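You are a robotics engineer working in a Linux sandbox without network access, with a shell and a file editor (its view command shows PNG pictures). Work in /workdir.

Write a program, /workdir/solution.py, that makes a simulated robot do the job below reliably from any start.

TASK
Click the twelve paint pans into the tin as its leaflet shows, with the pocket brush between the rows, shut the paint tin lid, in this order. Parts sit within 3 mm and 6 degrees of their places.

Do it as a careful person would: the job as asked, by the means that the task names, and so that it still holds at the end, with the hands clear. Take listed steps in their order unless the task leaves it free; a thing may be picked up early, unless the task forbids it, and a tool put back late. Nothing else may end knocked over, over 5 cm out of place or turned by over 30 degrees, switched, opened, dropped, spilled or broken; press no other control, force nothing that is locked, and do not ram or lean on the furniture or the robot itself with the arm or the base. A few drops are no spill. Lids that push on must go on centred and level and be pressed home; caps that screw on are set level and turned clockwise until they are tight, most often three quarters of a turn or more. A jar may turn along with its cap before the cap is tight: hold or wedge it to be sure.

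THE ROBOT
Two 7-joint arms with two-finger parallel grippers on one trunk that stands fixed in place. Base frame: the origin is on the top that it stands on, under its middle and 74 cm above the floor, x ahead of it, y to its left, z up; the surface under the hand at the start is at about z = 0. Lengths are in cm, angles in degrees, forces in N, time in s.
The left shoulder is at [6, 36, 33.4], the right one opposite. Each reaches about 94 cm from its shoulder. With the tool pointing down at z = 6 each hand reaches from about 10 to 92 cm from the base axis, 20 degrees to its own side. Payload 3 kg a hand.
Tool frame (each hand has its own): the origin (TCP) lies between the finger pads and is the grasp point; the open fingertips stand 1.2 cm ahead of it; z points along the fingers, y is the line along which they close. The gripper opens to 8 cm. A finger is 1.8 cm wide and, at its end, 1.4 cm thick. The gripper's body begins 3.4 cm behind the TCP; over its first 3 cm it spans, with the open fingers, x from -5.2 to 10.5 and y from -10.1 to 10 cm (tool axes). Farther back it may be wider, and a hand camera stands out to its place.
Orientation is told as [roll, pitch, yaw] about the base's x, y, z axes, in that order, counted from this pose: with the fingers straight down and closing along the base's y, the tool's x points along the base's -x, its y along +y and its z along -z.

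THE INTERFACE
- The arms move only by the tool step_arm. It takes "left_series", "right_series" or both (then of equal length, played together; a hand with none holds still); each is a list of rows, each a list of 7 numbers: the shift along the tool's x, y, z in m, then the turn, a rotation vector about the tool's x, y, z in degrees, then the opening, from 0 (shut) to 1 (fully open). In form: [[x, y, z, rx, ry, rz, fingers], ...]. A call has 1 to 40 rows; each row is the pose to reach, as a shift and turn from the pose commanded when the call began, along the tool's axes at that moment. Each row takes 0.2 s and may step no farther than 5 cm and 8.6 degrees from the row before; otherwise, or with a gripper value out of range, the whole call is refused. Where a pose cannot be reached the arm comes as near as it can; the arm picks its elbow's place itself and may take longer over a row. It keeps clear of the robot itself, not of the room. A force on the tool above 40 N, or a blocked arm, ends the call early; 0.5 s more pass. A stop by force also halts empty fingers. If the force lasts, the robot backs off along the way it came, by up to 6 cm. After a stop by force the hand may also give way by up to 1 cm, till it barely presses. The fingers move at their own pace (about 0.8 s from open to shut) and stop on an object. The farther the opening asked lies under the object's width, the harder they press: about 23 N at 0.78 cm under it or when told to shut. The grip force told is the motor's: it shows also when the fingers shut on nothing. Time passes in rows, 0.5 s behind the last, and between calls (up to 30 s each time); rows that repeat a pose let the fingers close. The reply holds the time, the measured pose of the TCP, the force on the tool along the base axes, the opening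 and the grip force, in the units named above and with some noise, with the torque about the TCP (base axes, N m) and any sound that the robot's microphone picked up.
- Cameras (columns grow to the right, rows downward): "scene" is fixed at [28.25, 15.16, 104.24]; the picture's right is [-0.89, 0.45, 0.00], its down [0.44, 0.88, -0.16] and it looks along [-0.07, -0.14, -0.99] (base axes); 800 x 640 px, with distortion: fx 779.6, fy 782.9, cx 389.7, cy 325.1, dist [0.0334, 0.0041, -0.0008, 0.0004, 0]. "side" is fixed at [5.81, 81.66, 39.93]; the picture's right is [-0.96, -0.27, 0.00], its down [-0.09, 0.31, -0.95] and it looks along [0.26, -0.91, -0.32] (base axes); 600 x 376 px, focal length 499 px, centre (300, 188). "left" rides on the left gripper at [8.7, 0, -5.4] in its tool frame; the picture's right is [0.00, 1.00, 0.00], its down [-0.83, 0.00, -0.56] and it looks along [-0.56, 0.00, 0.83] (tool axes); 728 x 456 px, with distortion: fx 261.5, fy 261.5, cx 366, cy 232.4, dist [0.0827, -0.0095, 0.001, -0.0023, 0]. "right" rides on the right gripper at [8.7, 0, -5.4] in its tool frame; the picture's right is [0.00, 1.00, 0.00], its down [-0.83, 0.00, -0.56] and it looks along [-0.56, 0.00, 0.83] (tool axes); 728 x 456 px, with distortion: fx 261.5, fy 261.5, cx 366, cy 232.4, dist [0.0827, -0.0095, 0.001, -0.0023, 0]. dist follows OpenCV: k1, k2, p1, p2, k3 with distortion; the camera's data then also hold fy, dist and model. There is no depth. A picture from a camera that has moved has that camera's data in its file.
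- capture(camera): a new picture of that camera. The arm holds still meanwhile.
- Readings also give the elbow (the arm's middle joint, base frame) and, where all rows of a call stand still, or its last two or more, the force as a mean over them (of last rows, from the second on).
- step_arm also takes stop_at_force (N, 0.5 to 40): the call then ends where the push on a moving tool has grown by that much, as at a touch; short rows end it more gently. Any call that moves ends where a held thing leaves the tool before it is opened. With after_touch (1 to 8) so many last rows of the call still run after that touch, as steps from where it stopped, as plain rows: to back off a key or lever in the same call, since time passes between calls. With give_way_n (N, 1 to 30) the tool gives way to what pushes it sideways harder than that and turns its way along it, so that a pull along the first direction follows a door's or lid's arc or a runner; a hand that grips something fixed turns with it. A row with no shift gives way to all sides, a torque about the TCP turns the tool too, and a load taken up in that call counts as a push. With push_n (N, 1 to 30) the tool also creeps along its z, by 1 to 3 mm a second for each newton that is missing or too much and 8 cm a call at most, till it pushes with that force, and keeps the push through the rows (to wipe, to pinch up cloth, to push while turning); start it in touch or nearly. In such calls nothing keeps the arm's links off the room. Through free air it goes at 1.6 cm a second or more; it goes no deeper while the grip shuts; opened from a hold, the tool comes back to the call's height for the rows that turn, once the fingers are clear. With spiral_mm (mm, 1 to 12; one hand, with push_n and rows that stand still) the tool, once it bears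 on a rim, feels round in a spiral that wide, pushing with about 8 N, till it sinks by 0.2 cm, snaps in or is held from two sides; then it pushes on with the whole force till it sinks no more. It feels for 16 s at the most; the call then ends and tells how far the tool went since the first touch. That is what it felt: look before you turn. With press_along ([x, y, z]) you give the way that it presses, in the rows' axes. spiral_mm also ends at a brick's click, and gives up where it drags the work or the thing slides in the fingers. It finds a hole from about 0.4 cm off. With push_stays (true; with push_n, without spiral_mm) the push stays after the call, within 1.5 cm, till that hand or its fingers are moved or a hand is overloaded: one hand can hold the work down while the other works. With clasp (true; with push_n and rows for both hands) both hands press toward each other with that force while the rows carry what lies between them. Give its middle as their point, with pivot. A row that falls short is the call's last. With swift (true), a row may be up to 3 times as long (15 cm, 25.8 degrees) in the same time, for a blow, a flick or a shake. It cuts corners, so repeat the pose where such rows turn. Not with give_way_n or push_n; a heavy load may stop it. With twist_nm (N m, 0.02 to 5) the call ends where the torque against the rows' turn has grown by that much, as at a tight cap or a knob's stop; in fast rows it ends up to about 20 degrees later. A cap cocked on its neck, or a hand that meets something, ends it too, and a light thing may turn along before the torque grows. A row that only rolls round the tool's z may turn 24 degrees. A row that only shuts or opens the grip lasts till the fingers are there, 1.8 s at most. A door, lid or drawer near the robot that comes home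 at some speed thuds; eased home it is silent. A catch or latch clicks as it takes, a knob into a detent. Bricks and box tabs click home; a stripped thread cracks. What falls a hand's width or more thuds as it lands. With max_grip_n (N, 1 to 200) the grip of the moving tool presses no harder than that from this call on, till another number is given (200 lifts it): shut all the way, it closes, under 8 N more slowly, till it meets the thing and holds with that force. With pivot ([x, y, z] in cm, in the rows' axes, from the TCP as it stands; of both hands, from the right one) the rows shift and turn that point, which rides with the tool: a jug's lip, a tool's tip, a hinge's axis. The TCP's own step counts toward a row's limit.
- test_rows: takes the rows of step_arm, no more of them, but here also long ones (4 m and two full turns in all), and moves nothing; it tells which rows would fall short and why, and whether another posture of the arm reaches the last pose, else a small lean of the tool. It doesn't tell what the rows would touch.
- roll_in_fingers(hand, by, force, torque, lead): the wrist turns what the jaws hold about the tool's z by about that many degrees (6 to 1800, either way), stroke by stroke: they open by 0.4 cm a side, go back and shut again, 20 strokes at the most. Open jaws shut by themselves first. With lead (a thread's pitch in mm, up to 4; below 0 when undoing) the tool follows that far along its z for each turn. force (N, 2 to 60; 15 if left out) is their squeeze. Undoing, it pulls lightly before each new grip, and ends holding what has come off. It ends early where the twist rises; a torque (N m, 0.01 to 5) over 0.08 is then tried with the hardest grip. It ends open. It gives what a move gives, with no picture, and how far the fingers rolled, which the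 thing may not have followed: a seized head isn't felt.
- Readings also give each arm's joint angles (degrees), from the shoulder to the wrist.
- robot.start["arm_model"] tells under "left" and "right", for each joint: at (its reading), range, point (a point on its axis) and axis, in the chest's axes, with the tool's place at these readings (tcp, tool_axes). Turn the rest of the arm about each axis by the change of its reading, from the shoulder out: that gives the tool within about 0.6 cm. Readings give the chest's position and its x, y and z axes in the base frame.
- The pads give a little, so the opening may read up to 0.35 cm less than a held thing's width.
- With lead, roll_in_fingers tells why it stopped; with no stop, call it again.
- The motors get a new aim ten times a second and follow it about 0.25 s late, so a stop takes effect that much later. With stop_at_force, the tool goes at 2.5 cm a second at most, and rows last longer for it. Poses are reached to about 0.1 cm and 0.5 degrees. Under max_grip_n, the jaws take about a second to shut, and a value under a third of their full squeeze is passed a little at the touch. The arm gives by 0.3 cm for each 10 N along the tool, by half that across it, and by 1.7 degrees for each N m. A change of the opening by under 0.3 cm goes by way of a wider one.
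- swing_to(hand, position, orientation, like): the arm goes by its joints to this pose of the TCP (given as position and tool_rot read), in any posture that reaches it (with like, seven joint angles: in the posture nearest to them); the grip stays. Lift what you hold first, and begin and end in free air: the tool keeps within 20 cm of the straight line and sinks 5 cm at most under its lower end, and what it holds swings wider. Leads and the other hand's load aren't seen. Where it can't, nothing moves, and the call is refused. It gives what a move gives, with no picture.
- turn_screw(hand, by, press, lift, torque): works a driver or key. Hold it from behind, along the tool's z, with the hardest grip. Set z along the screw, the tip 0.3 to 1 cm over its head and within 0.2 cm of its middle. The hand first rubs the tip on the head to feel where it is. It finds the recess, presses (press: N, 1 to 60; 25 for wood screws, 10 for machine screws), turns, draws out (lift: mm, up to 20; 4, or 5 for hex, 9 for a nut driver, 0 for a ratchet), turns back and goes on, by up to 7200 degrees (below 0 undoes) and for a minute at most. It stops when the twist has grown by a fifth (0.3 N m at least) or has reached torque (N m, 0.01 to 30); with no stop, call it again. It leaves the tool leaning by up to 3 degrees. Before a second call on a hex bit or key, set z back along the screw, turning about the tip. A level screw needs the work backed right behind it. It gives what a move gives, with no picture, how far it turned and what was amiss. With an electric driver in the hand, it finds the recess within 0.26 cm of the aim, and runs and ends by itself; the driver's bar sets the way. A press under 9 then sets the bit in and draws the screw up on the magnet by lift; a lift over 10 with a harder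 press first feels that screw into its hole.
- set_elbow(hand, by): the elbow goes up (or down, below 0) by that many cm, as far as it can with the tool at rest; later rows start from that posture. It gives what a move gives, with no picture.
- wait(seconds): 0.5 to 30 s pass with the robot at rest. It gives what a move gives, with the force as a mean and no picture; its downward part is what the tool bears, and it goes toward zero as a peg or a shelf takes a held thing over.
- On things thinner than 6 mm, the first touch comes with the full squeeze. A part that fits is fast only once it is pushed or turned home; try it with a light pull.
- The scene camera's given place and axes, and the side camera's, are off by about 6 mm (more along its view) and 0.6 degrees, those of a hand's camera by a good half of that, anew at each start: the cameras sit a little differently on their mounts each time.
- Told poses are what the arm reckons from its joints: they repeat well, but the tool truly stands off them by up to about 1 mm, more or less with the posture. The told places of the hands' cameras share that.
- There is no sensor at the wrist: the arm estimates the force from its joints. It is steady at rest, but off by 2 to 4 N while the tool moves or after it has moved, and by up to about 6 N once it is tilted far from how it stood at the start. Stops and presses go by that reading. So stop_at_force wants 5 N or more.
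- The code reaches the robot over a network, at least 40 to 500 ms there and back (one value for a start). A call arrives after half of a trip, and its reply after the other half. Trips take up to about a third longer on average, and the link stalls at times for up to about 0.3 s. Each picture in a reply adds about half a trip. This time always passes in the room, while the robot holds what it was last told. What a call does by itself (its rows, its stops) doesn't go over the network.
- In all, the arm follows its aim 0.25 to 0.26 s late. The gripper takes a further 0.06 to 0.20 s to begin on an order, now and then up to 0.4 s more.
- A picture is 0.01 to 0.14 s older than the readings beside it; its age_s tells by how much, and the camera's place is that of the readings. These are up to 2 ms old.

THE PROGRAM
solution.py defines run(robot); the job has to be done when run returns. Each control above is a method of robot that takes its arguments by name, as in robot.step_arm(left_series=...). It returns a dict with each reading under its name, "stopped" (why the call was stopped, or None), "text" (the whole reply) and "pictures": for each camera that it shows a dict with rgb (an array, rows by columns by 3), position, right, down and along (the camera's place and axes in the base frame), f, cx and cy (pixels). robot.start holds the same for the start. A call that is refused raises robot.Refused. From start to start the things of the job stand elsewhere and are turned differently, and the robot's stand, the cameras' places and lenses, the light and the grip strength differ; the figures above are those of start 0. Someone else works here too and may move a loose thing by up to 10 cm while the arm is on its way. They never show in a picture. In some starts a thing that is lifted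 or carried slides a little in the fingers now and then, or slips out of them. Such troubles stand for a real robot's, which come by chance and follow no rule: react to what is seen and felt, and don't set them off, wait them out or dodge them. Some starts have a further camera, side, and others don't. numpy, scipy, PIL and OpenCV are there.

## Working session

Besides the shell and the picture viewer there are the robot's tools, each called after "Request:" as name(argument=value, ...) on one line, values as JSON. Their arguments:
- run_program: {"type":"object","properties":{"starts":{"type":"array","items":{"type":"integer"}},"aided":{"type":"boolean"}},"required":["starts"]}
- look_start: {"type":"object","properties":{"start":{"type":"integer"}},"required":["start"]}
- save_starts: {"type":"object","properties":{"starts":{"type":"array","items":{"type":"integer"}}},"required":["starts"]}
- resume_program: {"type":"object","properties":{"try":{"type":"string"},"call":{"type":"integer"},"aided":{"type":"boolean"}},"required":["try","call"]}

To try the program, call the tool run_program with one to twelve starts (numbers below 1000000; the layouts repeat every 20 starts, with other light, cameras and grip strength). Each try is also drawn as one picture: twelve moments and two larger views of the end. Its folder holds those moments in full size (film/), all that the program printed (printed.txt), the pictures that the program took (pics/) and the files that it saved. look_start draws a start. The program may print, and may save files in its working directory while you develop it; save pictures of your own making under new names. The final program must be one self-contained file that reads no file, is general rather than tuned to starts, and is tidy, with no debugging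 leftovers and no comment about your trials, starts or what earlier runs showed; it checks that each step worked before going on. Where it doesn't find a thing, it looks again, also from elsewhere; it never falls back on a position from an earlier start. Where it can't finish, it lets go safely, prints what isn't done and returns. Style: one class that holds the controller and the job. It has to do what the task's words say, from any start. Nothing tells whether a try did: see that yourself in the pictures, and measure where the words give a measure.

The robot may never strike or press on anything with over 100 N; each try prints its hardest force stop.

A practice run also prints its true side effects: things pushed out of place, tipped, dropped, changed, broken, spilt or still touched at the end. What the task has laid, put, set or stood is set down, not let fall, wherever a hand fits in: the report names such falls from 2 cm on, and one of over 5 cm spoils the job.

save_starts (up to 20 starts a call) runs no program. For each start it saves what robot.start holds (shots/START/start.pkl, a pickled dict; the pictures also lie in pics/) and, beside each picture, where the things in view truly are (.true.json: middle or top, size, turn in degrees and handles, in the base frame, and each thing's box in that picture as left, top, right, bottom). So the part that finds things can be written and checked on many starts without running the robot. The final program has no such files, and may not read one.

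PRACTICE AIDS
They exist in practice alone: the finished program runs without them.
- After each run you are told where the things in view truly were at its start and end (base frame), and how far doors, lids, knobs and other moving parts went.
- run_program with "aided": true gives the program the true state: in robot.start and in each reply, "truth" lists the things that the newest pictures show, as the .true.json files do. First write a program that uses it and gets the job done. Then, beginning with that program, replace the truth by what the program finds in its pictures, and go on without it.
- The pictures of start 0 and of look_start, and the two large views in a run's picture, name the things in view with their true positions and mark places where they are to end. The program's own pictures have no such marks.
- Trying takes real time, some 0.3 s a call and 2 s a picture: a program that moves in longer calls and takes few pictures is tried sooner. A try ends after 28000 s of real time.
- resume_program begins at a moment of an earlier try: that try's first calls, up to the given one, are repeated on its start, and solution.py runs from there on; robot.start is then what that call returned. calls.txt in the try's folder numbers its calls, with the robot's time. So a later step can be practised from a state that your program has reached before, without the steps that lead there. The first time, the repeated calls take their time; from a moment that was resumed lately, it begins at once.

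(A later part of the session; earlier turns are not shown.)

View /tmp/a4.png

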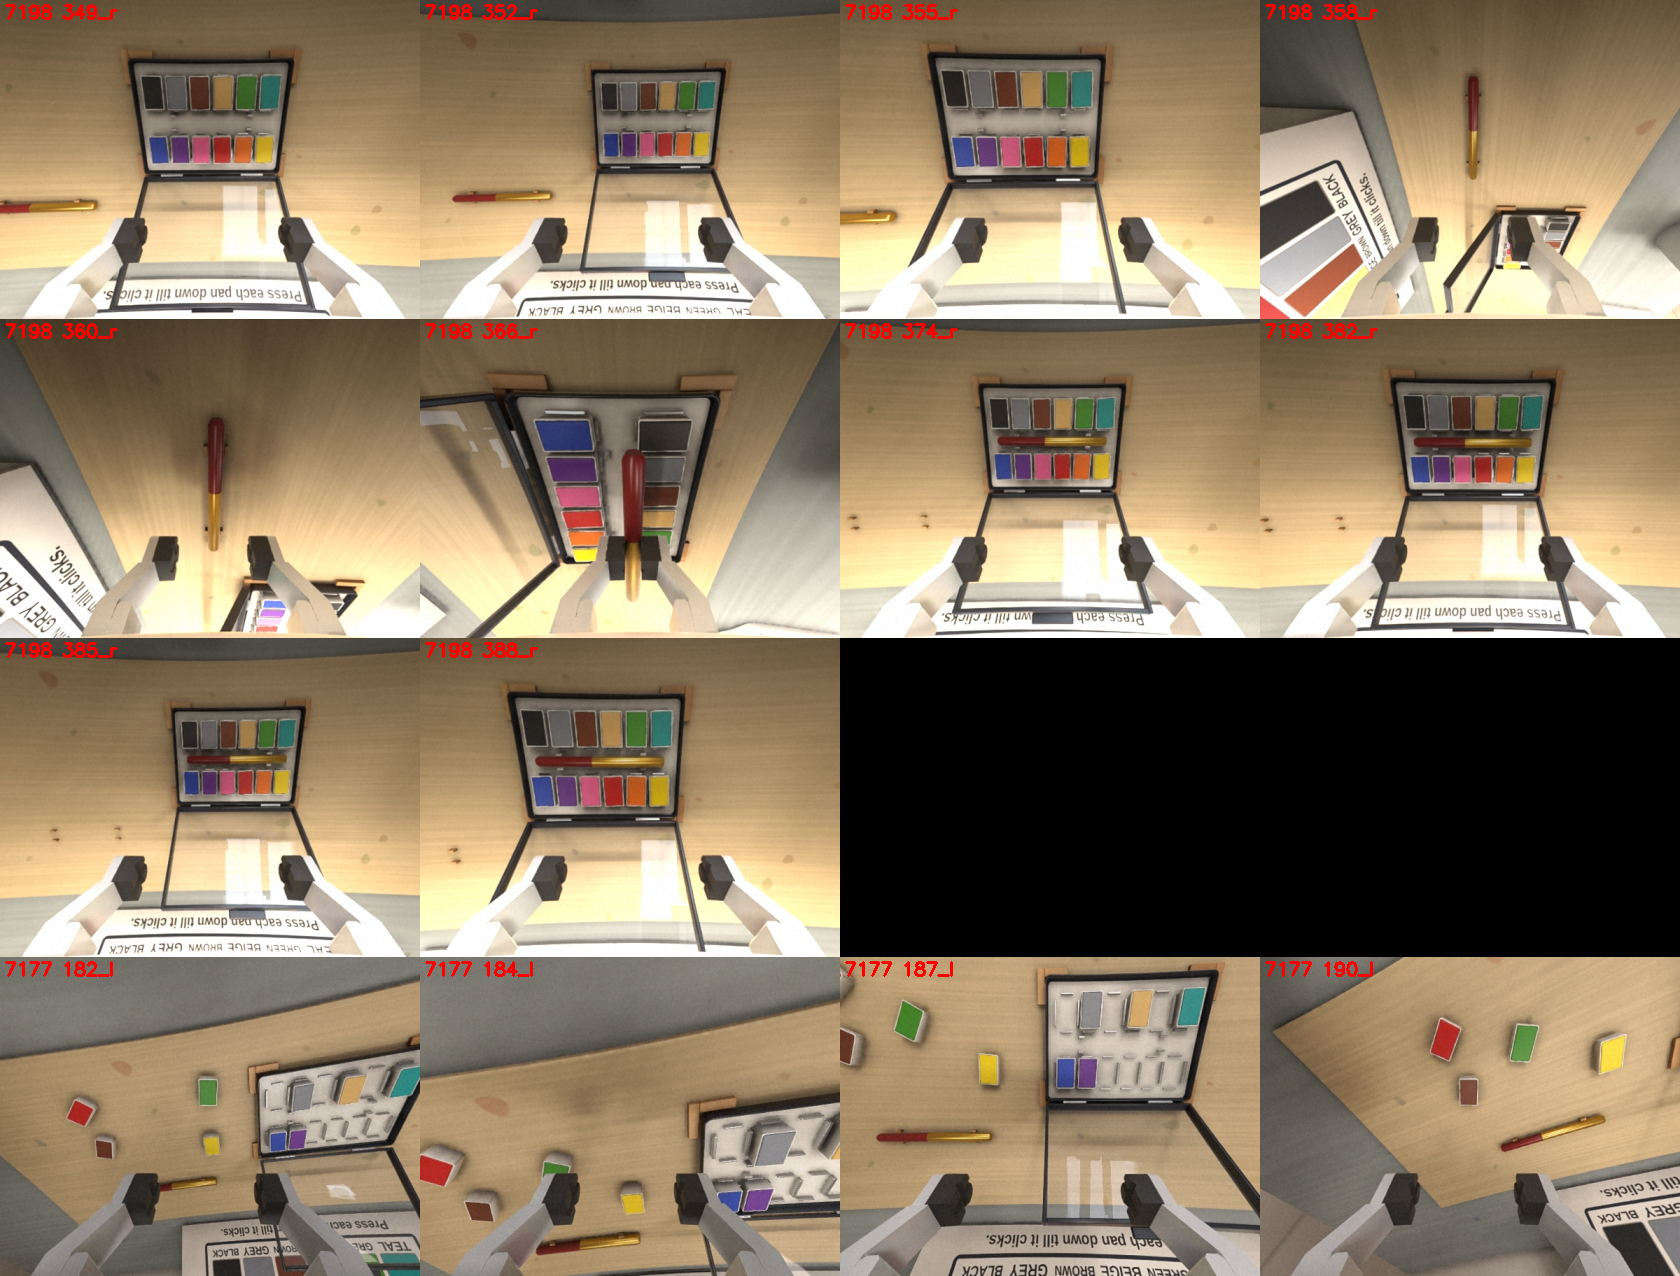

